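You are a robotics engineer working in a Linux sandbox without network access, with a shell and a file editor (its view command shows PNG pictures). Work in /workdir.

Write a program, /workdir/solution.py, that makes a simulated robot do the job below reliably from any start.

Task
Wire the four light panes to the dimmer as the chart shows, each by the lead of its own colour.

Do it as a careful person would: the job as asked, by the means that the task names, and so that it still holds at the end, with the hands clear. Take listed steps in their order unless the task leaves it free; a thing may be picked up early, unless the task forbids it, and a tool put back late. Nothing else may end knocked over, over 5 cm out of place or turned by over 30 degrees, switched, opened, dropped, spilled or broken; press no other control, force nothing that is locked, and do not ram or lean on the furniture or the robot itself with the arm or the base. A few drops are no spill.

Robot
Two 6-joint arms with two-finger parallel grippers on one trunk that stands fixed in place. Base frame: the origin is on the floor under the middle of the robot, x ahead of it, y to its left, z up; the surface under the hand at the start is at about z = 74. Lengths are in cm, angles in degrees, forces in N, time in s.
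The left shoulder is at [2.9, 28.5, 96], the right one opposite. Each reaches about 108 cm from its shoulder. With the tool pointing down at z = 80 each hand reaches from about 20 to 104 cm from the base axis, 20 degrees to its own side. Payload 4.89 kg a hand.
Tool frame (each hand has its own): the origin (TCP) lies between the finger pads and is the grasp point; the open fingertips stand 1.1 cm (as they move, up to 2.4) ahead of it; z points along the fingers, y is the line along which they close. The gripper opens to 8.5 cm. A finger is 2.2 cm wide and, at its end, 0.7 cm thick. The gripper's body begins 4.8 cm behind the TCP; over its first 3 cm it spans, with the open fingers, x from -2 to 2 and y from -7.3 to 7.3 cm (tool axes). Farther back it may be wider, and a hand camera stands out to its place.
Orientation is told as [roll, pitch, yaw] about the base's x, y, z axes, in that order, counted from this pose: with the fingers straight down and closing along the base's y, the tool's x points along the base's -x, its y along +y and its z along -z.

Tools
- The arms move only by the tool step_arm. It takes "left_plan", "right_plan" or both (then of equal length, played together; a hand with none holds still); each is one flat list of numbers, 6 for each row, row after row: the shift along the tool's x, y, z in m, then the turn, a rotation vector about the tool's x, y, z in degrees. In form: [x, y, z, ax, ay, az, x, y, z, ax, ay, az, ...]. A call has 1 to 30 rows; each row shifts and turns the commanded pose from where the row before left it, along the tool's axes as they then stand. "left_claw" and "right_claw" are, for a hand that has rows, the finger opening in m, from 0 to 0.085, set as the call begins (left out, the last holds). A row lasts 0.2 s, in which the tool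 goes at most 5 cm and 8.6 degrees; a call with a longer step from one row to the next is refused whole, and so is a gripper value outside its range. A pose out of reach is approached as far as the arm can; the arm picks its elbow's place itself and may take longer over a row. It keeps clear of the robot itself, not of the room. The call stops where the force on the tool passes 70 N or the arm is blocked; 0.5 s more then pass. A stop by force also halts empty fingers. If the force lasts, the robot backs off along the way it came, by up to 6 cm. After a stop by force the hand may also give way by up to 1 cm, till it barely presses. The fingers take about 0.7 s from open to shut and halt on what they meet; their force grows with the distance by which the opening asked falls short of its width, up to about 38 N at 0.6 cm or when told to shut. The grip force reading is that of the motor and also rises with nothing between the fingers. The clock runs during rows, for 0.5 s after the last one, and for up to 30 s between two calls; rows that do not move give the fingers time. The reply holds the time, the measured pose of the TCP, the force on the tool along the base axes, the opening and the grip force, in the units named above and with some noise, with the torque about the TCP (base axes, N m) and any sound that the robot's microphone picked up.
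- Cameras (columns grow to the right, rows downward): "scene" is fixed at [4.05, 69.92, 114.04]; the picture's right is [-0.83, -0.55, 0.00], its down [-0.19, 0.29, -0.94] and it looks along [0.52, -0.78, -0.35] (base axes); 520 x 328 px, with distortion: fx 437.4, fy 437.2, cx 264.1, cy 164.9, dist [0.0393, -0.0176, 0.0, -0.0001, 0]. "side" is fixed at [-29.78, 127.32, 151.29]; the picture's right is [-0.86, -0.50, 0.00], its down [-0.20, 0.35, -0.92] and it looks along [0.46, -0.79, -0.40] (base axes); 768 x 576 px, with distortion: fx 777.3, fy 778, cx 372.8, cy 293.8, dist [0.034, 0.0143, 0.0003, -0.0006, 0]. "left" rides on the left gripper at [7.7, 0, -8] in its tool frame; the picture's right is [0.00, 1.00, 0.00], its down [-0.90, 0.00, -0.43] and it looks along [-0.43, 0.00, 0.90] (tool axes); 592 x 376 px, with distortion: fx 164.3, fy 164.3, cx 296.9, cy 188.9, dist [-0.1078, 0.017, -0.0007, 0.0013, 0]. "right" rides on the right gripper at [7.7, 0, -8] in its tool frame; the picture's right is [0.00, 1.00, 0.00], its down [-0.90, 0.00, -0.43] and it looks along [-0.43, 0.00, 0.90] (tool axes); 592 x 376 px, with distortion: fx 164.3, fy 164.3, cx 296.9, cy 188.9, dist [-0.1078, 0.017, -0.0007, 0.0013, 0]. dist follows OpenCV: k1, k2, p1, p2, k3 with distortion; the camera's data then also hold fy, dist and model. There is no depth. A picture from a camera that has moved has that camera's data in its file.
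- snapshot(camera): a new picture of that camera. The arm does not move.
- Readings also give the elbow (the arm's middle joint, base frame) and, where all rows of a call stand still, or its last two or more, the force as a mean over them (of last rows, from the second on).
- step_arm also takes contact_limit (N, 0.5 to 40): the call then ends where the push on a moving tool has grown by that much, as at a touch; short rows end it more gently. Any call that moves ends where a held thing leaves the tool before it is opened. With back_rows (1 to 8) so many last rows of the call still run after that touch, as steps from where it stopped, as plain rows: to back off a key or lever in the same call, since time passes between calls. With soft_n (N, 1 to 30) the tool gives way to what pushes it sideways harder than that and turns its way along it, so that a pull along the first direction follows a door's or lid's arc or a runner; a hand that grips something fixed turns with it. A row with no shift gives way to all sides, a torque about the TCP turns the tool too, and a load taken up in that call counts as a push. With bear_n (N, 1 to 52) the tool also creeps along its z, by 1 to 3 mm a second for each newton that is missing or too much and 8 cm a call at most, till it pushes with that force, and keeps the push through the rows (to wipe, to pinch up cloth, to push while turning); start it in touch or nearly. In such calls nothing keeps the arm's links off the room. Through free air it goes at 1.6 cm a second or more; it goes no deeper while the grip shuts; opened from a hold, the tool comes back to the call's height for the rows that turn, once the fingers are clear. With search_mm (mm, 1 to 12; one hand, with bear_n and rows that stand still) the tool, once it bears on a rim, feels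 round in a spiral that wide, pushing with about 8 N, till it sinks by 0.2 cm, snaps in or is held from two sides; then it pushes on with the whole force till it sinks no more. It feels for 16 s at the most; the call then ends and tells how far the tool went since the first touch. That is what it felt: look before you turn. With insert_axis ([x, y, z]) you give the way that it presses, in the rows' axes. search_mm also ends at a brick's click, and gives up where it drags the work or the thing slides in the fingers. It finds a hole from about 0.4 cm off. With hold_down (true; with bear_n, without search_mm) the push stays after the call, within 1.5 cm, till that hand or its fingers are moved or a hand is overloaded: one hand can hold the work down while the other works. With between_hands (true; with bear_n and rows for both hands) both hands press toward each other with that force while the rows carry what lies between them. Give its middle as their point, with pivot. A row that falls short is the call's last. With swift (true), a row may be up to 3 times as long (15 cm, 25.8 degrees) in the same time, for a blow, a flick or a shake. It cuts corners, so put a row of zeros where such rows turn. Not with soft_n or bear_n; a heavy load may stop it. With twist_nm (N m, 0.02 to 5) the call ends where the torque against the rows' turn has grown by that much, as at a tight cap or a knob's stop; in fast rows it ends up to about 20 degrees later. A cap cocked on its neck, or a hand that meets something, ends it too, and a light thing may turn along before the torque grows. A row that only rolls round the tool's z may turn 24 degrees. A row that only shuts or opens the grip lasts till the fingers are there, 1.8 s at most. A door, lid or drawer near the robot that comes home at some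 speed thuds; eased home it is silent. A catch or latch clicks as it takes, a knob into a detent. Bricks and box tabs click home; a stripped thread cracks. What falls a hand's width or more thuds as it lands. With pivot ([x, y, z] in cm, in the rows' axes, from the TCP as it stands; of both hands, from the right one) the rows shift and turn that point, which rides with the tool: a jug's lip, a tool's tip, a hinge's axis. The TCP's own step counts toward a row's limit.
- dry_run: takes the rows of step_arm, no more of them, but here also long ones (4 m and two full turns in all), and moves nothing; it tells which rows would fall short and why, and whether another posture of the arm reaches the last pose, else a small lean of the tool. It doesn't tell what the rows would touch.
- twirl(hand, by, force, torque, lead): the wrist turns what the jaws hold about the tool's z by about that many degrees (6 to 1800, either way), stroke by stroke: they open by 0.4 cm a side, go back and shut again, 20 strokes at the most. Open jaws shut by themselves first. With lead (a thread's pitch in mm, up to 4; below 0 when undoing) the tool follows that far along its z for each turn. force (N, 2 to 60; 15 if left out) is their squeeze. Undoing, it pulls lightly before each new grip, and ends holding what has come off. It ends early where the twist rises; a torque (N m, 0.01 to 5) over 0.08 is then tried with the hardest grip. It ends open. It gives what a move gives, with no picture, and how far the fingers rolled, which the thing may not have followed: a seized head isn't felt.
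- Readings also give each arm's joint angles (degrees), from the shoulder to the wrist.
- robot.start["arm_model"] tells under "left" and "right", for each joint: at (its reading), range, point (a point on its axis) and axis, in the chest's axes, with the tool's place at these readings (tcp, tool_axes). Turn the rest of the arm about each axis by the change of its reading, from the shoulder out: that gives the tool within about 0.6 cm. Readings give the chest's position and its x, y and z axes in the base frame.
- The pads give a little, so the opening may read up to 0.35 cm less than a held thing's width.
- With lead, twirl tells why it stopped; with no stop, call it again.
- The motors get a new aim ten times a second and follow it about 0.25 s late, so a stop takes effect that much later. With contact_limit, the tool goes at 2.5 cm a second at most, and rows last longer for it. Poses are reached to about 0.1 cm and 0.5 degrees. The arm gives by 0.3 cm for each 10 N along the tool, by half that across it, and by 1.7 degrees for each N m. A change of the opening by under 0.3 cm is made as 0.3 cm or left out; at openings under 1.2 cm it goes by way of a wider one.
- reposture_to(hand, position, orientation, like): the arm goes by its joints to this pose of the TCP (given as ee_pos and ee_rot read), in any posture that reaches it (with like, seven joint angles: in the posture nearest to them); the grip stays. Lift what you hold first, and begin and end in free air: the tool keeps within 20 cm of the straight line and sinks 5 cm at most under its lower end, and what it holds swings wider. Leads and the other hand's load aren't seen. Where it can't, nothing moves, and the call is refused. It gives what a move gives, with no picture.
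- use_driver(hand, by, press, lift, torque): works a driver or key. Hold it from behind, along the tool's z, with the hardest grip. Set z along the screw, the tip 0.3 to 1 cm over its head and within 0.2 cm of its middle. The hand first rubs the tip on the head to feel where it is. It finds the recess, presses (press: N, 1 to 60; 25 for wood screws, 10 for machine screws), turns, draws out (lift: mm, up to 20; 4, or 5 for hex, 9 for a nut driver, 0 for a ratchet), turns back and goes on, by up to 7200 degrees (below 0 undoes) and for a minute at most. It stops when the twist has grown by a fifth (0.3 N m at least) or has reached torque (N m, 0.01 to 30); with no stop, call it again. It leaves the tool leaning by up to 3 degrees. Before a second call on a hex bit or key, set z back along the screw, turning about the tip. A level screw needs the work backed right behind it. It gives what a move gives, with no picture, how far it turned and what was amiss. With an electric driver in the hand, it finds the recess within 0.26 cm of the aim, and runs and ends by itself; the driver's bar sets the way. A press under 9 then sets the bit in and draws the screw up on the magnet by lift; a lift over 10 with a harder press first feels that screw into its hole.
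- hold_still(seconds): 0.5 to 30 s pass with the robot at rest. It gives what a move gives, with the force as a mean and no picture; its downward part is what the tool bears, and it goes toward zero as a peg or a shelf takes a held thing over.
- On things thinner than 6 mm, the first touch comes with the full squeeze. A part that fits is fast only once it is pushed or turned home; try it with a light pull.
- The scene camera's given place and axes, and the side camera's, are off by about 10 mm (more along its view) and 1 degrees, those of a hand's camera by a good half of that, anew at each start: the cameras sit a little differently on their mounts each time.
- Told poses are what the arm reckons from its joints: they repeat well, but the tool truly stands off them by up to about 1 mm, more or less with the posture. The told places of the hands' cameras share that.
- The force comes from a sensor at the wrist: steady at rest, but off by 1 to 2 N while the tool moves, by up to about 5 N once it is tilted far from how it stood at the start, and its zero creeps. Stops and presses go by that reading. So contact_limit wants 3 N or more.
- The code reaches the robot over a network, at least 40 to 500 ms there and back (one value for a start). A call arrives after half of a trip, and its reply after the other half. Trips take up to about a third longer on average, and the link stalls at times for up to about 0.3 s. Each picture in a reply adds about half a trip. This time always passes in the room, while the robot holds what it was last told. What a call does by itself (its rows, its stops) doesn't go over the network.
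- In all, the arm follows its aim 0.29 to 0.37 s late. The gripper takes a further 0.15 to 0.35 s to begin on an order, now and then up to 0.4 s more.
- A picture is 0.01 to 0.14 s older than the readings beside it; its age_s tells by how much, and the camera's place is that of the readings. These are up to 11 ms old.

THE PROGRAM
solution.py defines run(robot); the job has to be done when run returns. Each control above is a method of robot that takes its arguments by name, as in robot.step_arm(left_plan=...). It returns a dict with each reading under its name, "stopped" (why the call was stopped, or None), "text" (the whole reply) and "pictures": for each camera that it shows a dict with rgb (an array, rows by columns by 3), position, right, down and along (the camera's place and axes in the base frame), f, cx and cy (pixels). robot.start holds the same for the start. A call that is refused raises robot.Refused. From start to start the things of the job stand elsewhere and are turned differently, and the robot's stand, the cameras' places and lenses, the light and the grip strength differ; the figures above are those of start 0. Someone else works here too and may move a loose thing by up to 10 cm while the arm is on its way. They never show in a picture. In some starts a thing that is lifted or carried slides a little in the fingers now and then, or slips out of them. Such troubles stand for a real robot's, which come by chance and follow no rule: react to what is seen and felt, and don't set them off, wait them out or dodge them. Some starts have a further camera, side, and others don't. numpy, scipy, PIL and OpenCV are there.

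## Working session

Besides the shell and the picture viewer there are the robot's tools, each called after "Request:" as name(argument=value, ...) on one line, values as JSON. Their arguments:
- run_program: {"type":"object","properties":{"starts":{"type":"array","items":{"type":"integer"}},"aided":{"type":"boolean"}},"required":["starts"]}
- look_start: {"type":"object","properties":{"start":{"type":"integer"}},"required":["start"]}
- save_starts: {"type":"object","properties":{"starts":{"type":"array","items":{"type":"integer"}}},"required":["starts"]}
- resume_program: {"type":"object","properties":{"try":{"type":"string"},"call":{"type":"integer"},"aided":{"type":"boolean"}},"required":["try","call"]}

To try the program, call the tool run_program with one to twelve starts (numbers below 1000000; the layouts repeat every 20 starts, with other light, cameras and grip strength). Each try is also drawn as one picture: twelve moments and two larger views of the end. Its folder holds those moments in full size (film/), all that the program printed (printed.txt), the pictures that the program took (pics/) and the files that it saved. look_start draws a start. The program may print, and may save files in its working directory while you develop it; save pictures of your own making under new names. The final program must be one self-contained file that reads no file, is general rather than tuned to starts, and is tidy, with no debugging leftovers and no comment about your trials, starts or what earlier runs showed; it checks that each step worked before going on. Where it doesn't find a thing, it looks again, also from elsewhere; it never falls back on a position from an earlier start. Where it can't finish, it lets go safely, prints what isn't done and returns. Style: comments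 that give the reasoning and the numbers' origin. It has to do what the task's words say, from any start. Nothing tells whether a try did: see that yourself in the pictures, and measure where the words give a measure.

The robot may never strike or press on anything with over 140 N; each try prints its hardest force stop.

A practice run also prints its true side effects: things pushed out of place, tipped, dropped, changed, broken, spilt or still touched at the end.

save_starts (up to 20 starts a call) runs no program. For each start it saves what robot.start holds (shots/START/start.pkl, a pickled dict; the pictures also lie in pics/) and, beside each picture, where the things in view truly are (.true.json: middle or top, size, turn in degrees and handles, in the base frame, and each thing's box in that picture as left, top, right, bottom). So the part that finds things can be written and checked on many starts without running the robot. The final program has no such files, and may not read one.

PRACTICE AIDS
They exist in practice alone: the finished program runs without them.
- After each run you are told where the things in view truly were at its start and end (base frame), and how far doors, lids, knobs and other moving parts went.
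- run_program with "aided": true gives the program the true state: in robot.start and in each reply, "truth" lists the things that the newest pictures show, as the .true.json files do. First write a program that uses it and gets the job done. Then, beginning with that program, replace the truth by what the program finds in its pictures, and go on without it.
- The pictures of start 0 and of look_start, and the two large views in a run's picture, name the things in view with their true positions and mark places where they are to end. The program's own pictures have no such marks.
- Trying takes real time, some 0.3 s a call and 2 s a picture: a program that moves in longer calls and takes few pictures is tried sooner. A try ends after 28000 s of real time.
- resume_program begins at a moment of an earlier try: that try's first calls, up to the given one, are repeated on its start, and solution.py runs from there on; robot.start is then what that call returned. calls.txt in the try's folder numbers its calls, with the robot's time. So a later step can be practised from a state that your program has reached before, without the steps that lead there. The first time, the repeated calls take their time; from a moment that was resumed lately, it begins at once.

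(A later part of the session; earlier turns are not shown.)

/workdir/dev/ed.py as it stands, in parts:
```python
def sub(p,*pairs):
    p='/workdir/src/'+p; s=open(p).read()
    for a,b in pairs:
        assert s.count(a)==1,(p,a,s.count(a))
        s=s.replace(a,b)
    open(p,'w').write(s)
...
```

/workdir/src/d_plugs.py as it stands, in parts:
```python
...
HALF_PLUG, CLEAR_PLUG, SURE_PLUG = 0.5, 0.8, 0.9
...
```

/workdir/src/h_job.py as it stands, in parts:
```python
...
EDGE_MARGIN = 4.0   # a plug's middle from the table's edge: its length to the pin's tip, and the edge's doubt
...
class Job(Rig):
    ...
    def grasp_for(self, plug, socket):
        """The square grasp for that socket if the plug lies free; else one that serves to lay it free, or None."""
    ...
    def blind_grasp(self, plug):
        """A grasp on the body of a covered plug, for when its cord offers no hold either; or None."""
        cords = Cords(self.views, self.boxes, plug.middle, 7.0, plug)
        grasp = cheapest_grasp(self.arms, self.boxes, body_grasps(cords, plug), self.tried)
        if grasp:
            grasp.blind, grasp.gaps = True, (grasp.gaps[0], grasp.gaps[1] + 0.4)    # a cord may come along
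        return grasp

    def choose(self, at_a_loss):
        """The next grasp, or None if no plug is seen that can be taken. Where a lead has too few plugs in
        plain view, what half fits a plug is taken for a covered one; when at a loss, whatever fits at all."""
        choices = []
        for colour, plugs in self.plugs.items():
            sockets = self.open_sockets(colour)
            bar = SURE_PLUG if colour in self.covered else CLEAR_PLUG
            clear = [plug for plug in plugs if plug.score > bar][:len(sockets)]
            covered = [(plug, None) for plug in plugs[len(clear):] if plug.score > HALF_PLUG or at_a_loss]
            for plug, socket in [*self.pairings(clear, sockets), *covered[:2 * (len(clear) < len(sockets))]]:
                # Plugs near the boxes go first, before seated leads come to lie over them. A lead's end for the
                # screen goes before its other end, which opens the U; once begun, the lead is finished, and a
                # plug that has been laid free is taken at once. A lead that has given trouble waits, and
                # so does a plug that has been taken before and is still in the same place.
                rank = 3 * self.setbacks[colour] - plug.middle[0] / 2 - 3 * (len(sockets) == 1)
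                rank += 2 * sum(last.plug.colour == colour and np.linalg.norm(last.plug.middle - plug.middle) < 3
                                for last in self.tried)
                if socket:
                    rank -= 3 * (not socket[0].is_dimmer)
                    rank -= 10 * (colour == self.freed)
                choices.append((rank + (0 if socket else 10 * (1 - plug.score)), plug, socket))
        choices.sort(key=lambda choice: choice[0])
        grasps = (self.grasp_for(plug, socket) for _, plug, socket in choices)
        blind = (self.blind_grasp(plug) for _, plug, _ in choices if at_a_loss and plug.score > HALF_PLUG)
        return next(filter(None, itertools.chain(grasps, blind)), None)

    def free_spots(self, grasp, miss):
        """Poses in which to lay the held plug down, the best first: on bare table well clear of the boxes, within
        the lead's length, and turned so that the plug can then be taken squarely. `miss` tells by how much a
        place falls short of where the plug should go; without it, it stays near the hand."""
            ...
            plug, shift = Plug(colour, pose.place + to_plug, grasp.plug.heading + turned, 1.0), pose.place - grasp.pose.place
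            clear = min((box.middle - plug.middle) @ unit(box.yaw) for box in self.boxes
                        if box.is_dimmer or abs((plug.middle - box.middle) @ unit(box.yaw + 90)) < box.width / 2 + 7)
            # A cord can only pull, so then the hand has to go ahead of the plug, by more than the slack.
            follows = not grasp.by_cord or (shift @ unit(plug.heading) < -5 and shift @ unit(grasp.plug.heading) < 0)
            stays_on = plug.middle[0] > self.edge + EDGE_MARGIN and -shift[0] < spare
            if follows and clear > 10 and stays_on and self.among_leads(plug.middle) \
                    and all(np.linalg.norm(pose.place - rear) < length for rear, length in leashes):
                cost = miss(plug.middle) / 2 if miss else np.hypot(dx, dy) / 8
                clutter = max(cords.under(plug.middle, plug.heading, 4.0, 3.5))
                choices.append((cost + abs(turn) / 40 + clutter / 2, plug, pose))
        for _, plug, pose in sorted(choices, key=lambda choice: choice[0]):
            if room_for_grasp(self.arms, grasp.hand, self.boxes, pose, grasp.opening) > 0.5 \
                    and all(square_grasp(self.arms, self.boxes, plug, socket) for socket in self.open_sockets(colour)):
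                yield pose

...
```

View /tmp/a.png

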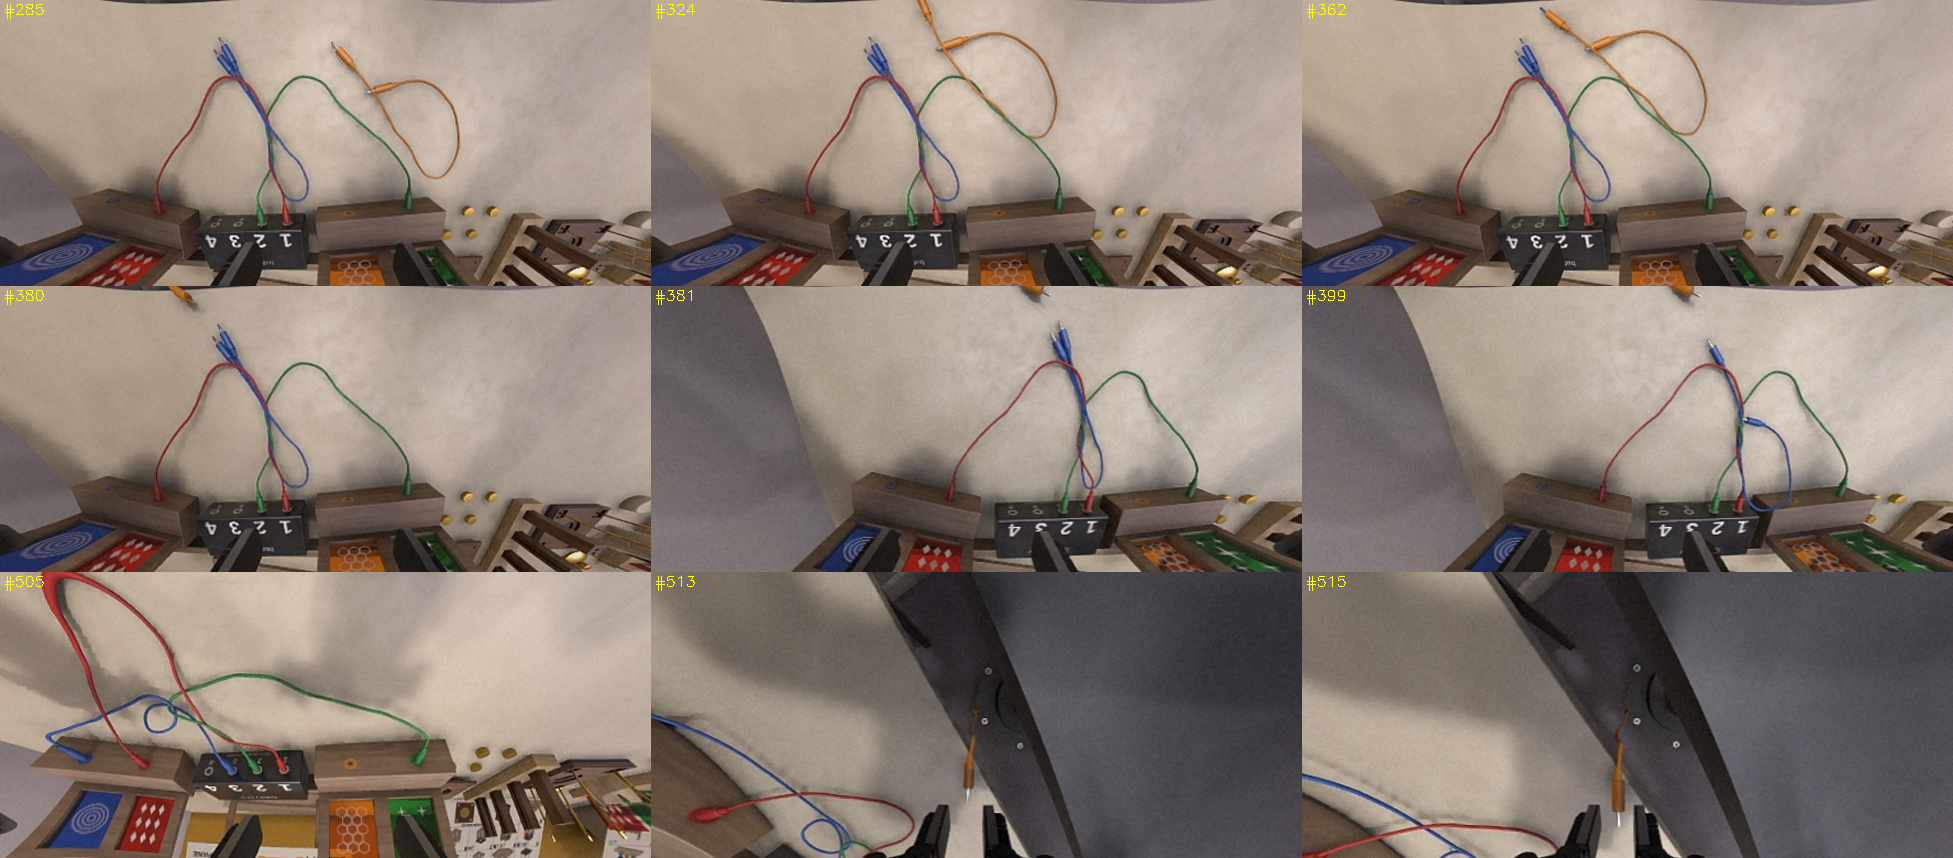

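```bash
cd /workdir && cp -r src src_v10 && PYTHONPATH=dev python3 - <<'EOF'
from ed import sub
sub('h_job.py',
("""        choices.sort(key=lambda choice: choice[0])
        grasps = (self.grasp_for(plug, socket) for _, plug, socket in choices)
        blind = (self.blind_grasp(plug) for _, plug, _ in choices if at_a_loss and plug.score > HALF_PLUG)
        return next(filter(None, itertools.chain(grasps, blind)), None)
""",
"""        choices.sort(key=lambda choice: choice[0])
        # A plug may carry its own cord on its pin wherever it is laid; taking the lead's other end draws that off.
        either_end = (self.grasp_for(plug, socket) for _, plug, socket in choices if socket and plug.colour == self.freed)
        square = (grasp for grasp in either_end if grasp and grasp.socket)
        grasps = (self.grasp_for(plug, socket) for _, plug, socket in choices)
        blind = (self.blind_grasp(plug) for _, plug, _ in choices if at_a_loss and plug.score > HALF_PLUG)
        return next(filter(None, itertools.chain(square, grasps, blind)), None)
"""),
("""                cost = miss(plug.middle) / 2 if miss else np.hypot(dx, dy) / 8
""",
"""                # Bare table is most easily found near the edge, where a lead may slide off.
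                near_edge_by = max(self.edge + 3 * EDGE_MARGIN - plug.middle[0], 0.0)
                cost = miss(plug.middle) / 2 if miss else np.hypot(dx, dy) / 8 + near_edge_by / 4
"""))
EOF
cat dev/mkw7.py; cat dev/mk.sh; sed -n 408,428p runs/068_start424/log.txt | cut -c1-140; grep -n "edge" src/*.py | grep -v "#" | head -20
```

```text
# mkw7.py run:call ... -> dev/w7.py, a resume harness with the job's state at these calls
import sys,pickle,re,numpy as np
C=[]
for a in sys.argv[1:]:
    run,call=a.split(':'); call=int(call)
    L=pickle.load(open(f'/workdir/runs/{run}/looks.pkl','rb'))
    k=min(range(len(L)),key=lambda k:abs(L[k][0][0][1]-call)); vs,bs,_=L[k]
    t=float([l for l in open(f'/workdir/runs/{run}/calls.txt') if l.split()[0]==str(call)][0].split()[1])
    near=27.5 if bs[0][1][0]>57.3 else 22.5
    C.append((t,[(v[2].tolist(),v[3].tolist()) for v in vs[:2]],[(b[0],b[1].tolist(),float(b[2]),b[3]) for b in bs],near))
open('/workdir/dev/w7.py','w').write(f'''
CASES={C!r}
def _run(robot):
    J=Job(robot)
    _,cams,bs,J.edge=min(CASES,key=lambda c:abs(c[0]-robot.start['t']))
    for h,(m,w) in zip(HANDS,cams): J.cameras[h].mount[:]=m; J.cameras[h].white=np.array(w,np.float32)
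    for k,m,y,p in bs: J.boxes.append(Box(k,m,y)); J.boxes[-1].plugged=p
    J.wanted=[(J.boxes[0],i,c) for i,c in enumerate(('red','green','blue','amber'))]+[(b,i,c) for b in J.boxes[1:] for i,c in enumerate(b.kinds)]
    try: J.wire()
    except Trouble as t: print('Giving up:',t)
    J.stand_clear(); J.report()
''')
#!/bin/bash
# mk.sh [extra files]: builds solution.py from src, with dev files appended
cd /workdir; cat src/[a-x]_*.py "$@" > solution.py; python -m py_compile solution.py
  #276 t634/715 L 1r [33.99,23.74,76.51] [0.0,-0.2,-70.8] F[0.2,-0.7,-0.3] g2.16 {'left_claw': 0.022} 
  #277 t635/716 L 3r [33.98,23.77,84.99] [0.1,-0.2,-70.8] F[-0.3,-1.7,-0.6] g2.16  
> rise ()
  #278 t642/718 L 9r [33.98,23.64,102.07] [0.0,-0.2,-70.8] F[0.2,-0.6,-0.7] g2.16 {'cl': 3} 
> look_over ((47 14 24))
  #279 t646/719 L 16r [39.96,14.45,90.92] [0.3,-39.8,0.0] F[-1.4,-2.0,-0.6] g8.48 {'left_claw': 0.085} 
  #280 t650/720 R 12r [40.11,-13.56,91.01] [0.1,-40.1,-0.2] F[0.9,-2.2,0.0] g8.52 {'right_claw': 0.085} 
  #281 snap left
  #282 snap right
< follow_box True Box(white [56.04,0.47,78.24] 2.4 [1, 0])
< follow_box True Box(red [52.60,-22.45,78.27] -13.3 [0])
< follow_box True Box(green [53.12,23.16,78.26] 6.5 [0])
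  #283 t654/724 L 8r [47.06,14.47,98.00] [-0.3,-0.2,0.1] F[0.1,-0.9,-0.4] g8.48 {'left_claw': 0.085} 
  #284 t656/724 R 8r [47.01,-13.49,98.00] [-0.1,-0.1,0.0] F[-0.3,-0.4,-0.3] g8.52 {'right_claw': 0.085} 
  #285 snap left
  #286 snap right
< pairings ((Plug(amber [30.36,16.77,74.55] h-132 s0.96) white 3) (Plug(amber [34.42,22.63,74.55] h-72 s0.84) green 1))
< grasp_for Grasp(left amber [34.42,22.63] h-72 s0.84 to=None [34.11,23.58,76.47] [0,0,-72] o2.2) Plug(amber [34.42,22.63,74.55] h-72 s0.84)
< choose Grasp(left amber [34.42,22.63] h-72 s0.84 to=None [34.11,23.58,76.47] [0,0,-72] o2.2) 
> haul_in (red)
< haul_in False 
src/d_plugs.py:137:def near_edge(view):
src/d_plugs.py:138:    """The x of the table's near edge, where this picture from above turns dark all along a line.
src/d_plugs.py:151:    Straight pieces of 4 cm are tried, also above the table: a cord arches before it bends over an edge."""
src/g_plan.py:116:    """The tip of a held plug's pin, in the tool's axes. A plug that droops has lain on the front edge of its body."""
src/g_plan.py:148:    the frame's middle, where the upright bar is. The dimmer is too deep for that: the fingertips go before its top edge."""
src/h_job.py:96:        self.edge = np.mean([near_edge(view) for view in from_above])
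src/h_job.py:266:        spare = max(min(pushed, default=np.inf) - self.edge - EDGE_MARGIN, 0.5)
src/h_job.py:277:            stays_on = plug.middle[0] > self.edge + EDGE_MARGIN and -shift[0] < spare
src/h_job.py:281:                near_edge_by = max(self.edge + 3 * EDGE_MARGIN - plug.middle[0], 0.0)
src/h_job.py:282:                cost = miss(plug.middle) / 2 if miss else np.hypot(dx, dy) / 8 + near_edge_by / 4
src/h_job.py:367:            if self.gap(hand) > grasp.gaps[0] / 2 and spot.place[0] > min(self.edge + EDGE_MARGIN, grasp.pose.place[0] - 1):
src/h_job.py:378:        """A plug that is nowhere on the table may hang over its near edge: draw it up by the cord. Tells whether it did."""
src/h_job.py:380:        found = runs_off(self.views[2:], colour, self.edge + EDGE_MARGIN) if missing and self.hauls[colour] < 6 else None
```

```bash
cd /workdir && grep -n -E "#25[6-9] |#26[01] " runs/068_start424/log.txt | cut -c1-130; python3 dev/mkw7.py 068_start424:259 && dev/mk.sh dev/dbg.py dev/w7.py && awk 'length>125' src/*.py | head
```

```text
369:  #256 t580/671 L 6r [43.11,33.57,76.55] [-0.3,0.0,32.0] F[-0.5,-1.0,-0.4] g0.23 {'cl': 4} 
370:  #257 t582/673 L 1r [43.11,33.57,76.55] [-0.3,0.0,32.0] F[-0.3,-0.6,-0.6] g2.24 {'left_claw': 0.022} 
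371:  #258 t583/675 L 3r [43.10,33.60,85.04] [-0.4,-0.1,32.0] F[0.0,-0.8,-1.1] g2.24  
373:  #259 t590/677 L 9r [43.12,33.57,101.94] [-0.3,-0.1,32.0] F[0.2,-0.9,-1.1] g2.24 {'cl': 3} 
375:  #260 t594/678 L 12r [40.01,14.42,91.02] [0.0,-39.7,-0.1] F[-0.7,-0.9,-1.1] g8.52 {'left_claw': 0.085} 
376:  #261 t597/679 R 12r [40.01,-13.43,91.00] [0.1,-39.9,-0.3] F[0.5,-2.3,0.7] g8.52 {'right_claw': 0.085} 
```

Request:
resume_program(try="068_start424", call=259)

```text
start 424: the program ran to its end; ended at 1289 s after 309 calls; force stops 0; side effects: none; picture: runs/069_start424/film.png
truly, at the start (base frame, cm): green lead middle [41.4, -29.3, 74.3]; green plug middle [42.1, -14.8, 74.5], turned -11.0 degrees; green plug middle [46.8, -15.7, 74.5], turned -7.0 degrees; amber lead middle [39.4, 14.3, 74.2]; amber plug middle [29.8, 3.5, 74.5], turned -6.0 degrees; amber plug middle [33.7, 0.8, 74.5], turned -16.0 degrees; red lead middle [44.8, 19.6, 74.3]; red plug middle [40.0, 5.9, 74.6], turned -25.0 degrees; red plug middle [44.7, 5.0, 74.5], turned -7.0 degrees; blue lead middle [39.2, -31.8, 74.4]; blue plug middle [33.0, -18.5, 74.5], turned 38.0 degrees; blue plug middle [37.7, -17.5, 74.6], turned 10.0 degrees; green and amber screen middle [57.7, 23.7, 83.9], turned -84.0 degrees; red and blue screen middle [57.1, -23.5, 83.9], turned -103.0 degrees; brass thumb nut middle [60.5, 40.0, 74.7], turned 90.0 degrees; lantern roof middle [72.5, 44.5, 75.6], turned -90.0 degrees
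truly, at the end (base frame, cm): green lead middle [42.1, 11.6, 75.6]; green plug middle [51.5, 28.1, 78.2], turned -78.0 degrees; green plug middle [54.8, 2.8, 78.2], turned -78.0 degrees; amber lead middle [47.0, 5.2, 77.3]; amber plug middle [52.5, 18.0, 78.2], turned -85.0 degrees; amber plug middle [55.2, -6.5, 78.2], turned -87.0 degrees; red lead middle [41.5, -3.8, 75.3]; red plug middle [52.7, -17.2, 78.2], turned 83.0 degrees; red plug middle [54.5, 7.3, 78.2], turned 94.0 degrees; blue lead middle [45.7, -9.6, 75.7]; blue plug middle [54.9, -1.8, 78.2], turned -89.0 degrees; blue plug middle [50.4, -27.1, 78.2], turned 76.0 degrees
All four panes are wired as the chart shows.
calls 309 real 660
```

```bash
cd /workdir && dev/mk.sh && wc solution.py && awk 'length>125' solution.py | head; grep -n -i -E "dbg|debug|trial|start [0-9]|earlier run|open\(|pickle|print\(|TODO|truth" solution.py; python3 -m pyflakes solution.py 2>/dev/null | head; cat src/a_head.py
```

```text
  1766  13392 102039 solution.py
1753:            print("Not done: nothing has been wired.")
1755:            print("Not done: " + "; ".join(undone) + "." if undone else "All four panes are wired as the chart shows.")
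1764:        print("Giving up:", trouble)
"""Wire four light panes to a dimmer with two arms.

The hand cameras find the socket rings and are calibrated on them; the chart
gives the order of the colours. Each plug is then picked off the table and
pushed into its socket by one hand while the other hand holds the box down.
Lengths are in cm, angles in degrees and forces in N, all in the base frame
unless said otherwise.
"""
import collections
import contextlib
import functools
import itertools

import cv2
import numpy as np
from scipy.optimize import least_squares
from scipy.spatial.transform import Rotation

HANDS = ("left", "right")
UP = np.array([0.0, 0.0, 1.0])

# The things of the job, measured on their pictures and by touch.
TABLE_Z = 74.0
SOCKET_HEIGHT = 4.27            # every socket's middle above the table
BOX_HEIGHT, BOX_DEPTH = 6.6, 9.0    # the dimmer, and the foot of a screen
FRAME_HEIGHT, FRAME_FROM, FRAME_THICKNESS = 19.8, 5.6, 1.4      # a screen's frame: its top; its front behind the foot's
DIMMER_WIDTH, SCREEN_WIDTH = 19.6, 21.6
DIMMER_PITCH, SCREEN_PITCH = 4.6, 10.2      # from one socket to the next
PLUG_RADIUS, BODY_LENGTH, PIN_LENGTH, RELIEF_LENGTH = 0.55, 2.6, 1.4, 1.0

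# Hue (degrees in the chroma plane, the table counting as white) and usual chroma of the four colours.
COLOURS = {"red": (28.0, 0.30), "amber": (60.0, 0.28), "green": (167.0, 0.20), "blue": (-105.0, 0.30)}


def unit(degrees):
    """The level unit vector with this heading."""
    return np.array([np.cos(np.radians(degrees)), np.sin(np.radians(degrees)), 0.0])


def wrap(degrees):
    return (degrees + 180.0) % 360.0 - 180.0


def attitude(roll, pitch, yaw):
    """The tool's axes (columns) for an orientation as the robot tells it."""
    return Rotation.from_euler("xyz", [roll, pitch, yaw], degrees=True).as_matrix() @ np.diag([-1.0, 1.0, -1.0])
```

```bash
cd /workdir && grep -n "#" src/[b-g]_*.py | cut -d: -f3- | sed 's/^[^#]*#/#/' | cut -c1-140 | head -150
```

```text
# ---------------------------------------------------------------- pictures
# the gripper fills the picture from about here down
# the 0.1 keeps the grain of black areas from counting as colour
# Red and amber are only 32 degrees apart, so their share falls to nothing 22 degrees off.
# ---------------------------------------------------------------- the dimmer and the screens
# a box in plain view scores 0.4 to 0.85 in the search, anything else under 0.3
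# socket index -> colour of the plug in it
# The wood is of nearly the hue of red and amber, so a soft measure of likeness is used here.
# Over a ring's width the projection is as good as linear.
# 0.4 is a usual ring's contrast
# a cord may hide a spoke or two
# The plug's body hides a band of the front. It is dark beside a white ring, and of a piece with a coloured one.
# the view is less sharp in depth
# The root evens out strong and faint rings; widening the peaks allows for the camera's error.
# From afar a red ring half passes for amber and a blue one for green; but two screens do not stand in one place.
# Rings that are far off or seen at a glancing angle are only a few pixels across.
# outliers count for less
# An empty ring is matched to about 0.3 pixels, one with a plug in it five times less well.
# ---------------------------------------------------------------- plugs and the chart
# How well things fit a plug's outline: a plug in plain view by over 0.85; one that is partly covered,
# two cords side by side, or a brass nut, by under 0.8.
# The sight line is within `radius` of the axis between the heights mid - half and mid + half.
# The shape has to agree, and there must be about a plug's worth of colour; a cord has a third of it.
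# Blurring by a plug's radius leaves a plug much stronger than a cord.
# From 1.5 to 2.5 cm in front of the socket there is the plug's body in either case.
# A plug there gives over 0.47, the wood behind an empty socket under 0.35.
# A latched plug measures up to 0.2 cm; one that has slipped its latch, over 0.5.
# Each line along the front has to meet it. A cord gives over 0.24, bare table under 0.12.
# Within 1.5 cm the light falls by over 0.5 at the edge, and by under 0.2 at a shadow's rim.
# a cord gives over 0.24 in both pictures, anything else under 0.12
# no cord hangs higher than the sockets
# A picture tells nothing where a box is in the line of sight: the wood passes for red or amber.
# Widening the cords by a pixel allows for the cameras' errors.
# A plug's rim may take a near hue.
# In some of the pictures another cord may lie in front, so the colour goes by the majority.
# One picture alone cannot tell heights; and seen from two, a cord on the table blurs up to about 1 cm.
# a cord maps 0.6 cm wide
# the plug itself
# A cord that crosses leaves a gap of 1 cm in the map, one that runs alongside a longer one.
# The chart stands some 24 cm behind the dimmer's front; the limits below allow for a third more or less.
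# ---------------------------------------------------------------- the arms and the room they need
# how far the nearly shut fingers reach past the TCP, found by touching the table
# 0.55 cm of play on each side of a plug, and little room for a cord to get between
# the fingertips pass 2 cm over the boxes' feet, and 4 over seated plugs
# and here 3 cm over the screens' frames
# the pads
# outer links, at an opening of 2
# the broad inner links
# the round body
# the camera
# the block opposite it
# Out to its own side and up, where the other arm can work under it.
# The last joint stops at 175 degrees. The yaw tells which of its turns is meant.
# ---------------------------------------------------------------- moving
# The first and last joints make the yaw; the two arms are mirror images.
# A load bends the arm by up to 2 cm; more than that means that it could not follow.
# One row at rest lasts until the fingers are there.
# A way straight up or down needs no height.
# The arm may stand a hair beyond the limits that plans keep to; that must not hold it there.
# ---------------------------------------------------------------- choosing grasps and holds
# the fingertips just clear the table
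# the TCP behind the body's middle: the pads then end 0.45 cm short of its front
# 1.5 cm of play on each side of a screen's frame, which leans where it stands on a cord
# what the fingers read when shut on a cord of 0.3 cm, or on two
# a held plug's axis below the TCP
# its pin's tip ahead of the TCP
# of the plugging hand, towards the box's middle; more, and a finger's link meets the box
# a box slides at about 7 N and a plug latches at 16; this makes the box stand about 30
# the holding hand also draws the box towards the plug, by half of what that takes
# cm for each newton, sideways at the fingertips
# whether the plug is too covered to be aimed at from near
# how far its pin is taken to point down, and to stand back, between the pads
# The wrist cannot reach a gap of 18 degrees, but the shutting pads turn a plug by half of that.
# a leaning pad's corner is lower
# Lifted by a cord's thickness the fingertips pass over the cords on the table, and still reach below the axis.
# Once it is drawn along, the plug lies in line with that stretch. A single straight cord scatters by 0.25 cm.
# Far over on the other side an arm may be stopped by the other's shoulder.
# The box turns about the fingertips when the push's moment passes that of the friction at its
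# corners: 0.55 of their load, which is their share of the hold and of about 12 N of weight.
# The pads themselves are meant to touch, so the room to the boxes is judged a little higher up.
```

Request:
run_program(starts=[500,501,502,503,504,505,506,507,508,509,510,511])

```text
start 500: the program ran to its end; ended at 1681 s after 715 calls; force stops 0; side effects: none; picture: runs/070_start500/film.png
truly, at the start (base frame, cm): green lead middle [50.3, -19.3, 74.3]; green plug middle [45.2, -5.6, 74.5], turned -157.0 degrees; green plug middle [50.0, -4.9, 74.5], turned -173.0 degrees; amber lead middle [41.4, 29.2, 74.2]; amber plug middle [34.2, 16.6, 74.5], turned -8.0 degrees; amber plug middle [38.7, 14.9, 74.5], turned -16.0 degrees; red lead middle [43.6, 16.9, 74.2]; red plug middle [41.2, 2.5, 74.5], turned 38.0 degrees; red plug middle [45.4, 4.8, 74.5], turned 40.0 degrees; blue lead middle [44.3, -23.5, 74.3]; blue plug middle [35.6, -11.8, 74.5], turned 27.0 degrees; blue plug middle [40.0, -9.7, 74.5], turned 25.0 degrees; red and blue screen middle [64.3, -23.9, 83.9], turned -85.0 degrees; green and amber screen middle [65.6, 23.7, 83.9], turned -90.0 degrees; dimmer middle [64.1, -0.5, 77.3], turned -91.0 degrees; brass thumb nut middle [65.5, 40.0, 74.7], turned 90.0 degrees
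truly, at the end (base frame, cm): green lead middle [50.5, 10.1, 76.4]; green plug middle [59.6, 28.5, 78.2], turned 70.0 degrees; green plug middle [58.7, 1.9, 78.2], turned -91.0 degrees; amber lead middle [49.4, 3.6, 76.4]; amber plug middle [58.4, -7.3, 78.2], turned -96.0 degrees; amber plug middle [59.9, 18.3, 78.2], turned 97.0 degrees; red lead middle [48.3, -5.6, 76.4]; red plug middle [58.7, 6.5, 78.2], turned 91.0 degrees; red plug middle [58.1, -19.3, 78.2], turned 95.0 degrees; blue lead middle [55.1, -12.3, 76.0]; blue plug middle [58.5, -2.7, 78.2], turned 89.0 degrees; blue plug middle [59.0, -29.4, 78.2], turned -85.0 degrees
All four panes are wired as the chart shows.

start 501: the program ran to its end; ended at 1076 s after 506 calls; force stops 0; side effects: none; picture: runs/070_start501/film.png
truly, at the start (base frame, cm): green lead middle [42.3, -21.2, 74.3]; green plug middle [45.2, -7.4, 74.5], turned 158.0 degrees; green plug middle [50.0, -8.4, 74.5], turned -15.0 degrees; amber lead middle [25.0, 18.3, 74.1]; amber plug middle [29.0, 4.3, 74.5], turned -155.0 degrees; amber plug middle [33.3, 6.4, 74.5], turned -155.0 degrees; red lead middle [44.6, 23.8, 74.2]; red plug middle [43.1, 9.3, 74.5], turned 18.0 degrees; red plug middle [47.9, 9.6, 74.5], turned 9.0 degrees; blue lead middle [38.0, -16.1, 74.3]; blue plug middle [35.1, -2.0, 74.5], turned -178.0 degrees; blue plug middle [39.8, -1.6, 74.5], turned -177.0 degrees; red and blue screen middle [58.4, -23.3, 83.9], turned -85.0 degrees; green and amber screen middle [60.1, 23.0, 83.9], turned -95.0 degrees; dimmer middle [59.9, -0.2, 77.3], turned -89.0 degrees; wiring chart middle [79.7, 3.8, 91.3], turned -97.0 degrees
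truly, at the end (base frame, cm): green lead middle [42.9, 16.4, 75.5]; green plug middle [54.8, 28.5, 78.2], turned 82.0 degrees; green plug middle [54.2, 2.0, 78.2], turned 91.0 degrees; amber lead middle [41.5, 5.8, 75.8]; amber plug middle [54.3, -7.2, 78.2], turned 98.0 degrees; amber plug middle [53.9, 18.4, 78.2], turned -98.0 degrees; red lead middle [41.0, -6.7, 75.8]; red plug middle [52.4, -18.7, 78.2], turned 94.0 degrees; red plug middle [54.1, 6.6, 78.2], turned 93.0 degrees; blue lead middle [43.6, -15.9, 75.9]; blue plug middle [54.2, -2.6, 78.2], turned 92.0 degrees; blue plug middle [53.2, -28.8, 78.2], turned -83.0 degrees
All four panes are wired as the chart shows.

start 502: the program ran to its end; ended at 1394 s after 588 calls; force stops 0; side effects: none; picture: runs/070_start502/film.png
truly, at the start (base frame, cm): green lead middle [43.0, -26.3, 74.3]; green plug middle [46.3, -12.2, 74.5], turned 158.0 degrees; green plug middle [50.7, -13.9, 74.5], turned 156.0 degrees; amber lead middle [37.0, 20.1, 74.3]; amber plug middle [28.5, 8.0, 74.5], turned 155.0 degrees; amber plug middle [33.2, 6.2, 74.5], turned 159.0 degrees; red lead middle [42.8, 15.1, 74.2]; red plug middle [40.5, 0.7, 74.5], turned 4.0 degrees; red plug middle [45.3, 0.7, 74.5], turned 10.0 degrees; blue lead middle [39.9, -23.7, 74.3]; blue plug middle [29.9, -13.0, 74.5], turned 34.0 degrees; blue plug middle [34.0, -10.4, 74.5], turned 34.0 degrees; red and blue screen middle [61.0, -24.0, 83.9], turned -90.0 degrees; green and amber screen middle [56.0, 24.8, 83.9], turned -100.0 degrees; wiring chart middle [77.0, 8.6, 91.3], turned -91.0 degrees; dimmer middle [57.5, 0.6, 77.3], turned -92.0 degrees
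truly, at the end (base frame, cm): green lead middle [40.0, 17.1, 75.7]; green plug middle [51.2, 30.8, 78.2], turned 77.0 degrees; green plug middle [52.3, 2.6, 78.2], turned 92.0 degrees; amber lead middle [38.7, 6.8, 76.3]; amber plug middle [52.6, -6.6, 78.2], turned -90.0 degrees; amber plug middle [49.5, 20.7, 78.2], turned 169.0 degrees; red lead middle [42.6, -4.9, 76.4]; red plug middle [55.3, -18.9, 78.2], turned 96.0 degrees; red plug middle [52.1, 7.2, 78.2], turned -105.0 degrees; blue lead middle [50.1, -18.2, 76.9]; blue plug middle [52.4, -2.0, 78.2], turned 93.0 degrees; blue plug middle [55.3, -29.1, 78.2], turned 92.0 degrees
All four panes are wired as the chart shows.

start 503: the program ran to its end; ended at 1132 s after 494 calls; force stops 0; side effects: none; picture: runs/070_start503/film.png
truly, at the start (base frame, cm): green lead middle [41.9, -18.9, 74.2]; green plug middle [40.2, -4.4, 74.5], turned 143.0 degrees; green plug middle [45.0, -4.6, 74.5], turned 2.0 degrees; amber lead middle [38.5, 22.4, 74.3]; amber plug middle [31.2, 9.6, 74.5], turned 151.0 degrees; amber plug middle [36.2, 8.2, 74.5], turned 162.0 degrees; red lead middle [46.1, 24.7, 74.2]; red plug middle [43.2, 10.6, 74.5], turned 3.0 degrees; red plug middle [47.9, 10.2, 74.5], turned 2.0 degrees; blue lead middle [31.6, -25.6, 74.2]; blue plug middle [31.0, -11.1, 74.5], turned 144.0 degrees; blue plug middle [35.8, -11.7, 74.5], turned -4.0 degrees; red and blue screen middle [58.2, -24.3, 83.9], turned -88.0 degrees; wiring chart middle [80.2, -4.8, 91.3], turned -102.0 degrees; green and amber screen middle [57.7, 23.8, 83.9], turned -96.0 degrees; brass thumb nut middle [60.5, 40.0, 74.7], turned 90.0 degrees
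truly, at the end (base frame, cm): green lead middle [40.3, 15.9, 75.8]; green plug middle [52.5, 29.4, 78.2], turned -93.0 degrees; green plug middle [53.0, 2.1, 78.2], turned -87.0 degrees; amber lead middle [45.5, 7.0, 76.7]; amber plug middle [51.5, 19.3, 78.2], turned -103.0 degrees; amber plug middle [52.6, -7.1, 78.2], turned -92.0 degrees; red lead middle [40.2, -6.3, 75.6]; red plug middle [52.4, -19.4, 78.2], turned 96.0 degrees; red plug middle [53.1, 6.6, 78.2], turned 92.0 degrees; blue lead middle [40.2, -16.1, 75.8]; blue plug middle [52.7, -2.5, 78.2], turned 88.0 degrees; blue plug middle [52.6, -29.6, 78.2], turned -69.0 degrees
All four panes are wired as the chart shows.

start 504: the program ran to its end; ended at 1880 s after 779 calls; force stops 0; side effects: none; picture: runs/070_start504/film.png
truly, at the start (base frame, cm): green lead middle [41.4, -29.3, 74.3]; green plug middle [42.1, -14.8, 74.5], turned -11.0 degrees; green plug middle [46.8, -15.7, 74.5], turned -7.0 degrees; amber lead middle [39.4, 14.3, 74.2]; amber plug middle [29.8, 3.5, 74.5], turned -6.0 degrees; amber plug middle [33.7, 0.8, 74.5], turned -16.0 degrees; red lead middle [44.8, 19.6, 74.3]; red plug middle [40.0, 5.9, 74.6], turned -25.0 degrees; red plug middle [44.7, 5.0, 74.5], turned -7.0 degrees; blue lead middle [39.2, -31.8, 74.4]; blue plug middle [33.0, -18.5, 74.5], turned 38.0 degrees; blue plug middle [37.7, -17.5, 74.6], turned 10.0 degrees; green and amber screen middle [57.7, 23.7, 83.9], turned -84.0 degrees; red and blue screen middle [57.1, -23.5, 83.9], turned -103.0 degrees; brass thumb nut middle [60.5, 40.0, 74.7], turned 90.0 degrees; lantern roof middle [72.5, 44.5, 75.6], turned -90.0 degrees
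truly, at the end (base frame, cm): green lead middle [43.2, 11.1, 75.8]; green plug middle [51.6, 28.2, 78.2], turned -83.0 degrees; green plug middle [54.8, 2.8, 78.2], turned -87.0 degrees; amber lead middle [47.5, 10.4, 77.6]; amber plug middle [55.2, -6.4, 78.2], turned -88.0 degrees; amber plug middle [52.6, 18.0, 78.2], turned -84.0 degrees; red lead middle [40.8, -3.9, 75.6]; red plug middle [52.8, -17.2, 78.2], turned 87.0 degrees; red plug middle [54.5, 7.4, 78.2], turned 96.0 degrees; blue lead middle [37.8, -35.0, 75.2]; blue plug middle [24.4, -33.1, 74.6], turned 93.0 degrees; blue plug middle [25.5, -31.2, 74.6], turned 61.0 degrees
Giving up: no plug was found that can be taken
Not done: the blue lead in dimmer socket 3; the blue lead in its pane's socket.

start 505: the program ran to its end; ended at 1312 s after 586 calls; force stops 0; side effects: none; picture: runs/070_start505/film.png
truly, at the start (base frame, cm): green lead middle [45.7, -25.3, 74.2]; green plug middle [38.9, -13.3, 74.5], turned -164.0 degrees; green plug middle [42.8, -10.6, 74.5], turned 36.0 degrees; amber lead middle [41.0, 15.0, 74.2]; amber plug middle [31.6, 3.9, 74.5], turned -18.0 degrees; amber plug middle [35.7, 1.5, 74.5], turned -26.0 degrees; red lead middle [52.3, 21.6, 74.2]; red plug middle [49.2, 7.3, 74.5], turned 47.0 degrees; red plug middle [54.0, 7.1, 74.5], turned 0.0 degrees; blue lead middle [23.8, -25.9, 73.9]; blue plug middle [25.8, -11.5, 74.5], turned -18.0 degrees; blue plug middle [30.4, -13.0, 74.5], turned -18.0 degrees; green and amber screen middle [56.1, 24.9, 84.0], turned -67.0 degrees; red and blue screen middle [58.4, -23.4, 83.9], turned -88.0 degrees; wiring chart middle [77.9, -9.4, 91.3], turned -89.0 degrees; brass thumb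 nut middle [60.5, 40.0, 74.7], turned 90.0 degrees
truly, at the end (base frame, cm): green lead middle [42.4, 11.7, 76.0]; green plug middle [48.8, 27.8, 78.2], turned -67.0 degrees; green plug middle [55.4, 2.3, 78.2], turned -89.0 degrees; amber lead middle [46.1, 7.6, 76.6]; amber plug middle [55.3, -6.9, 78.2], turned 109.0 degrees; amber plug middle [52.5, 18.3, 78.2], turned 110.0 degrees; red lead middle [41.4, -5.2, 75.6]; red plug middle [52.6, -18.4, 78.2], turned 100.0 degrees; red plug middle [55.3, 6.9, 78.2], turned 91.0 degrees; blue lead middle [41.5, -15.1, 75.9]; blue plug middle [55.3, -2.3, 78.2], turned -86.0 degrees; blue plug middle [52.8, -28.6, 78.2], turned -88.0 degrees
All four panes are wired as the chart shows.

start 506: the program ran to its end; ended at 1264 s after 570 calls; force stops 0; side effects: none; picture: runs/070_start506/film.png
truly, at the start (base frame, cm): green lead middle [48.5, -19.1, 74.3]; green plug middle [47.3, -5.6, 74.6], turned -109.0 degrees; green plug middle [52.1, -4.1, 74.6], turned -178.0 degrees; amber lead middle [36.8, 27.0, 74.2]; amber plug middle [34.6, 12.6, 74.5], turned 14.0 degrees; amber plug middle [39.4, 12.6, 74.5], turned 5.0 degrees; red lead middle [48.0, 26.5, 74.2]; red plug middle [45.5, 12.2, 74.5], turned 13.0 degrees; red plug middle [50.3, 12.1, 74.5], turned 5.0 degrees; blue lead middle [48.9, -7.5, 74.2]; blue plug middle [38.4, 2.5, 74.5], turned 37.0 degrees; blue plug middle [42.3, 5.4, 74.5], turned 42.0 degrees; green and amber screen middle [63.4, 24.4, 83.9], turned -103.0 degrees; red and blue screen middle [61.6, -23.9, 83.9], turned -97.0 degrees; brass thumb nut middle [65.5, 40.0, 74.7], turned 90.0 degrees; brass thumb nut middle [60.0, 43.0, 74.7],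 turned 90.0 degrees
truly, at the end (base frame, cm): green lead middle [45.9, 18.3, 75.6]; green plug middle [59.1, 30.7, 78.2], turned 38.0 degrees; green plug middle [56.8, 3.1, 78.2], turned -91.0 degrees; amber lead middle [44.4, 5.2, 76.3]; amber plug middle [56.0, -6.1, 78.2], turned -96.0 degrees; amber plug middle [56.7, 20.7, 78.2], turned -105.0 degrees; red lead middle [44.5, -5.8, 75.8]; red plug middle [56.6, -18.1, 78.2], turned -132.0 degrees; red plug middle [57.2, 7.6, 78.2], turned 87.0 degrees; blue lead middle [43.3, -15.2, 76.3]; blue plug middle [56.4, -1.5, 78.2], turned -96.0 degrees; blue plug middle [55.2, -28.2, 78.2], turned -97.0 degrees
All four panes are wired as the chart shows.

start 507: the program ran to its end; ended at 1202 s after 556 calls; force stops 0; side effects: none; picture: runs/070_start507/film.png
truly, at the start (base frame, cm): green lead middle [35.0, -25.4, 74.3]; green plug middle [39.4, -11.8, 74.5], turned 160.0 degrees; green plug middle [43.9, -13.5, 74.5], turned 145.0 degrees; amber lead middle [25.5, 28.4, 74.2]; amber plug middle [28.0, 14.0, 74.5], turned -161.0 degrees; amber plug middle [32.5, 15.7, 74.5], turned -161.0 degrees; red lead middle [52.7, 18.1, 74.2]; red plug middle [46.5, 5.0, 74.5], turned -2.0 degrees; red plug middle [51.1, 3.6, 74.5], turned -12.0 degrees; blue lead middle [33.3, -18.5, 74.2]; blue plug middle [30.8, -3.6, 74.5], turned 175.0 degrees; blue plug middle [35.5, -4.7, 74.5], turned 0.0 degrees; red and blue screen middle [53.1, -23.7, 83.9], turned -91.0 degrees; green and amber screen middle [57.0, 22.8, 84.0], turned -79.0 degrees; dimmer middle [59.2, -1.0, 77.3], turned -95.0 degrees; brass thumb nut middle [60.5, 40.0, 74.7], turned 90.0 degrees
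truly, at the end (base frame, cm): green lead middle [39.3, 12.8, 75.7]; green plug middle [50.4, 26.9, 78.2], turned 98.0 degrees; green plug middle [53.8, 1.8, 78.2], turned -92.0 degrees; amber lead middle [39.6, 4.4, 76.0]; amber plug middle [53.0, -7.4, 78.2], turned 85.0 degrees; amber plug middle [52.3, 16.9, 78.2], turned 101.0 degrees; red lead middle [38.3, -4.3, 75.9]; red plug middle [47.5, -18.5, 78.2], turned 91.0 degrees; red plug middle [54.1, 6.3, 78.2], turned 87.0 degrees; blue lead middle [44.4, -16.0, 76.6]; blue plug middle [53.4, -2.8, 78.2], turned 84.0 degrees; blue plug middle [47.2, -28.7, 78.2], turned -91.0 degrees
All four panes are wired as the chart shows.

start 508: the program ran to its end; ended at 1647 s after 677 calls; force stops 0; side effects: none; picture: runs/070_start508/film.png
truly, at the start (base frame, cm): green lead middle [36.8, -25.5, 74.4]; green plug middle [42.1, -12.0, 74.5], turned 156.0 degrees; green plug middle [45.9, -14.2, 74.6], turned -25.0 degrees; amber lead middle [50.8, 10.0, 74.2]; amber plug middle [41.1, -0.9, 74.5], turned -26.0 degrees; amber plug middle [45.2, -3.5, 74.5], turned -28.0 degrees; red lead middle [41.3, 28.6, 74.2]; red plug middle [40.6, 14.0, 74.5], turned 21.0 degrees; red plug middle [45.4, 14.6, 74.5], turned 12.0 degrees; blue lead middle [35.6, -26.8, 74.3]; blue plug middle [27.0, -14.8, 74.5], turned 117.0 degrees; blue plug middle [31.3, -13.1, 74.5], turned 22.0 degrees; red and blue screen middle [60.4, -24.5, 83.9], turned -91.0 degrees; wiring chart middle [78.1, -10.1, 91.3], turned -88.0 degrees; dimmer middle [59.2, -0.3, 77.3], turned -101.0 degrees; green and amber screen middle [56.6, 24.1, 84.0], turned -77.0 degrees
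truly, at the end (base frame, cm): green lead middle [41.6, 9.8, 76.2]; green plug middle [49.7, 27.6, 78.2], turned -11.0 degrees; green plug middle [54.0, 3.0, 78.2], turned 80.0 degrees; amber lead middle [39.4, 5.8, 76.2]; amber plug middle [52.4, -6.0, 78.2], turned -101.0 degrees; amber plug middle [52.2, 17.7, 78.2], turned 111.0 degrees; red lead middle [42.5, -5.1, 76.1]; red plug middle [54.8, -19.3, 78.2], turned -105.0 degrees; red plug middle [54.8, 7.5, 78.2], turned 80.0 degrees; blue lead middle [47.1, -11.1, 76.3]; blue plug middle [53.1, -1.5, 78.2], turned -100.0 degrees; blue plug middle [54.7, -29.5, 78.2], turned 88.0 degrees
All four panes are wired as the chart shows.

start 509: the program ran to its end; ended at 1064 s after 478 calls; force stops 0; side effects: none; picture: runs/070_start509/film.png
truly, at the start (base frame, cm): green lead middle [45.4, -21.8, 74.2]; green plug middle [42.7, -7.5, 74.5], turned 147.0 degrees; green plug middle [47.5, -7.4, 74.5], turned 5.0 degrees; amber lead middle [27.9, 23.9, 74.3]; amber plug middle [28.0, 8.6, 74.5], turned 12.0 degrees; amber plug middle [31.0, 10.7, 74.5], turned -172.0 degrees; red lead middle [34.6, 17.3, 74.2]; red plug middle [38.8, 3.4, 74.5], turned 28.0 degrees; red plug middle [43.1, 5.5, 74.5], turned 32.0 degrees; blue lead middle [23.1, -15.2, 72.9]; blue plug middle [26.9, -1.2, 74.5], turned -28.0 degrees; blue plug middle [31.1, -3.7, 74.5], turned -27.0 degrees; green and amber screen middle [59.7, 23.3, 83.9], turned -93.0 degrees; red and blue screen middle [56.2, -23.2, 83.9], turned -83.0 degrees; brass thumb nut middle [60.5, 40.0, 74.7], turned 90.0 degrees; brass thumb nut middle [55.0, 43.0, 74.7], turned 90.0 degrees
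truly, at the end (base frame, cm): green lead middle [41.6, 15.4, 75.7]; green plug middle [54.2, 28.7, 78.2], turned 78.0 degrees; green plug middle [54.1, 2.0, 78.2], turned -86.0 degrees; amber lead middle [41.1, 6.1, 75.8]; amber plug middle [54.0, -7.2, 78.2], turned 83.0 degrees; amber plug middle [53.7, 18.5, 78.2], turned -98.0 degrees; red lead middle [40.1, -5.7, 75.4]; red plug middle [49.9, -18.8, 78.2], turned 100.0 degrees; red plug middle [54.1, 6.6, 78.2], turned 90.0 degrees; blue lead middle [40.3, -15.6, 75.8]; blue plug middle [54.0, -2.6, 78.2], turned 89.0 degrees; blue plug middle [51.2, -28.9, 78.2], turned -83.0 degrees
All four panes are wired as the chart shows.

start 510: the program ran to its end; ended at 1549 s after 644 calls; force stops 0; side effects: none; picture: runs/070_start510/film.png
truly, at the start (base frame, cm): green lead middle [44.1, -24.3, 74.2]; green plug middle [39.0, -10.7, 74.5], turned 167.0 degrees; green plug middle [43.7, -9.8, 74.5], turned -172.0 degrees; amber lead middle [24.6, 15.1, 74.1]; amber plug middle [25.7, 0.9, 74.5], turned -167.0 degrees; amber plug middle [31.3, 1.7, 74.5], turned -162.0 degrees; red lead middle [41.5, 16.0, 74.2]; red plug middle [41.2, 1.4, 74.5], turned 22.0 degrees; red plug middle [45.9, 2.1, 74.5], turned 14.0 degrees; blue lead middle [31.3, -26.5, 74.2]; blue plug middle [30.2, -12.0, 74.5], turned 146.0 degrees; blue plug middle [35.0, -12.5, 74.5], turned -2.0 degrees; green and amber screen middle [61.0, 24.0, 83.9], turned -90.0 degrees; red and blue screen middle [56.4, -26.3, 84.0], turned -116.0 degrees; wiring chart middle [74.5, -8.3, 91.3], turned -92.0 degrees; dimmer middle [59.4, -0.4, 77.3], turned -85.0 degrees
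truly, at the end (base frame, cm): green lead middle [42.7, 14.0, 75.9]; green plug middle [55.3, 29.1, 78.2], turned -84.0 degrees; green plug middle [53.6, 1.4, 78.2], turned 95.0 degrees; amber lead middle [42.3, 5.8, 76.0]; amber plug middle [54.2, -7.8, 78.2], turned -89.0 degrees; amber plug middle [55.3, 18.9, 78.2], turned -90.0 degrees; red lead middle [41.1, -3.8, 75.7]; red plug middle [53.3, -19.5, 78.2], turned -129.0 degrees; red plug middle [53.1, 5.9, 78.2], turned 96.0 degrees; blue lead middle [38.8, -13.7, 75.8]; blue plug middle [53.9, -3.2, 78.2], turned 91.0 degrees; blue plug middle [49.0, -28.7, 78.2], turned -101.0 degrees
All four panes are wired as the chart shows.

start 511: the program ran to its end; ended at 1345 s after 536 calls; force stops 0; side effects: none; picture: runs/070_start511/film.png
truly, at the start (base frame, cm): green lead middle [45.2, -20.3, 74.2]; green plug middle [39.6, -6.9, 74.6], turned -115.0 degrees; green plug middle [44.3, -5.7, 74.5], turned 27.0 degrees; amber lead middle [38.1, 22.2, 74.3]; amber plug middle [32.1, 8.6, 74.5], turned 163.0 degrees; amber plug middle [36.6, 8.0, 74.5], turned -10.0 degrees; red lead middle [41.7, 24.8, 74.4]; red plug middle [42.9, 10.6, 74.5], turned 4.0 degrees; red plug middle [48.2, 11.5, 74.5], turned 15.0 degrees; blue lead middle [39.6, -13.1, 74.3]; blue plug middle [29.4, -2.7, 74.5], turned -147.0 degrees; blue plug middle [33.2, 0.0, 74.5], turned -147.0 degrees; red and blue screen middle [55.6, -30.8, 83.9], turned -112.0 degrees; green and amber screen middle [59.4, 18.4, 83.9], turned -93.0 degrees; dimmer middle [59.7, -5.1, 77.3], turned -89.0 degrees; wiring chart middle [78.3, -5.4, 91.3], turned -106.0 degrees
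truly, at the end (base frame, cm): green lead middle [41.5, 9.6, 75.7]; green plug middle [53.9, 23.8, 78.2], turned -90.0 degrees; green plug middle [53.9, -2.9, 78.2], turned 83.0 degrees; amber lead middle [41.7, -1.3, 75.4]; amber plug middle [54.1, -12.2, 78.2], turned -99.0 degrees; amber plug middle [53.5, 13.6, 78.2], turned 92.0 degrees; red lead middle [42.1, -6.3, 75.6]; red plug middle [52.2, -23.9, 78.2], turned 71.0 degrees; red plug middle [53.9, 1.7, 78.2], turned -89.0 degrees; blue lead middle [46.3, -17.8, 77.3]; blue plug middle [48.4, -33.4, 78.2], turned -111.0 degrees; blue plug middle [54.0, -7.5, 78.2], turned -89.0 degrees; red and blue screen middle [55.6, -30.8, 83.9], turned -112.0 degrees
All four panes are wired as the chart shows.
```

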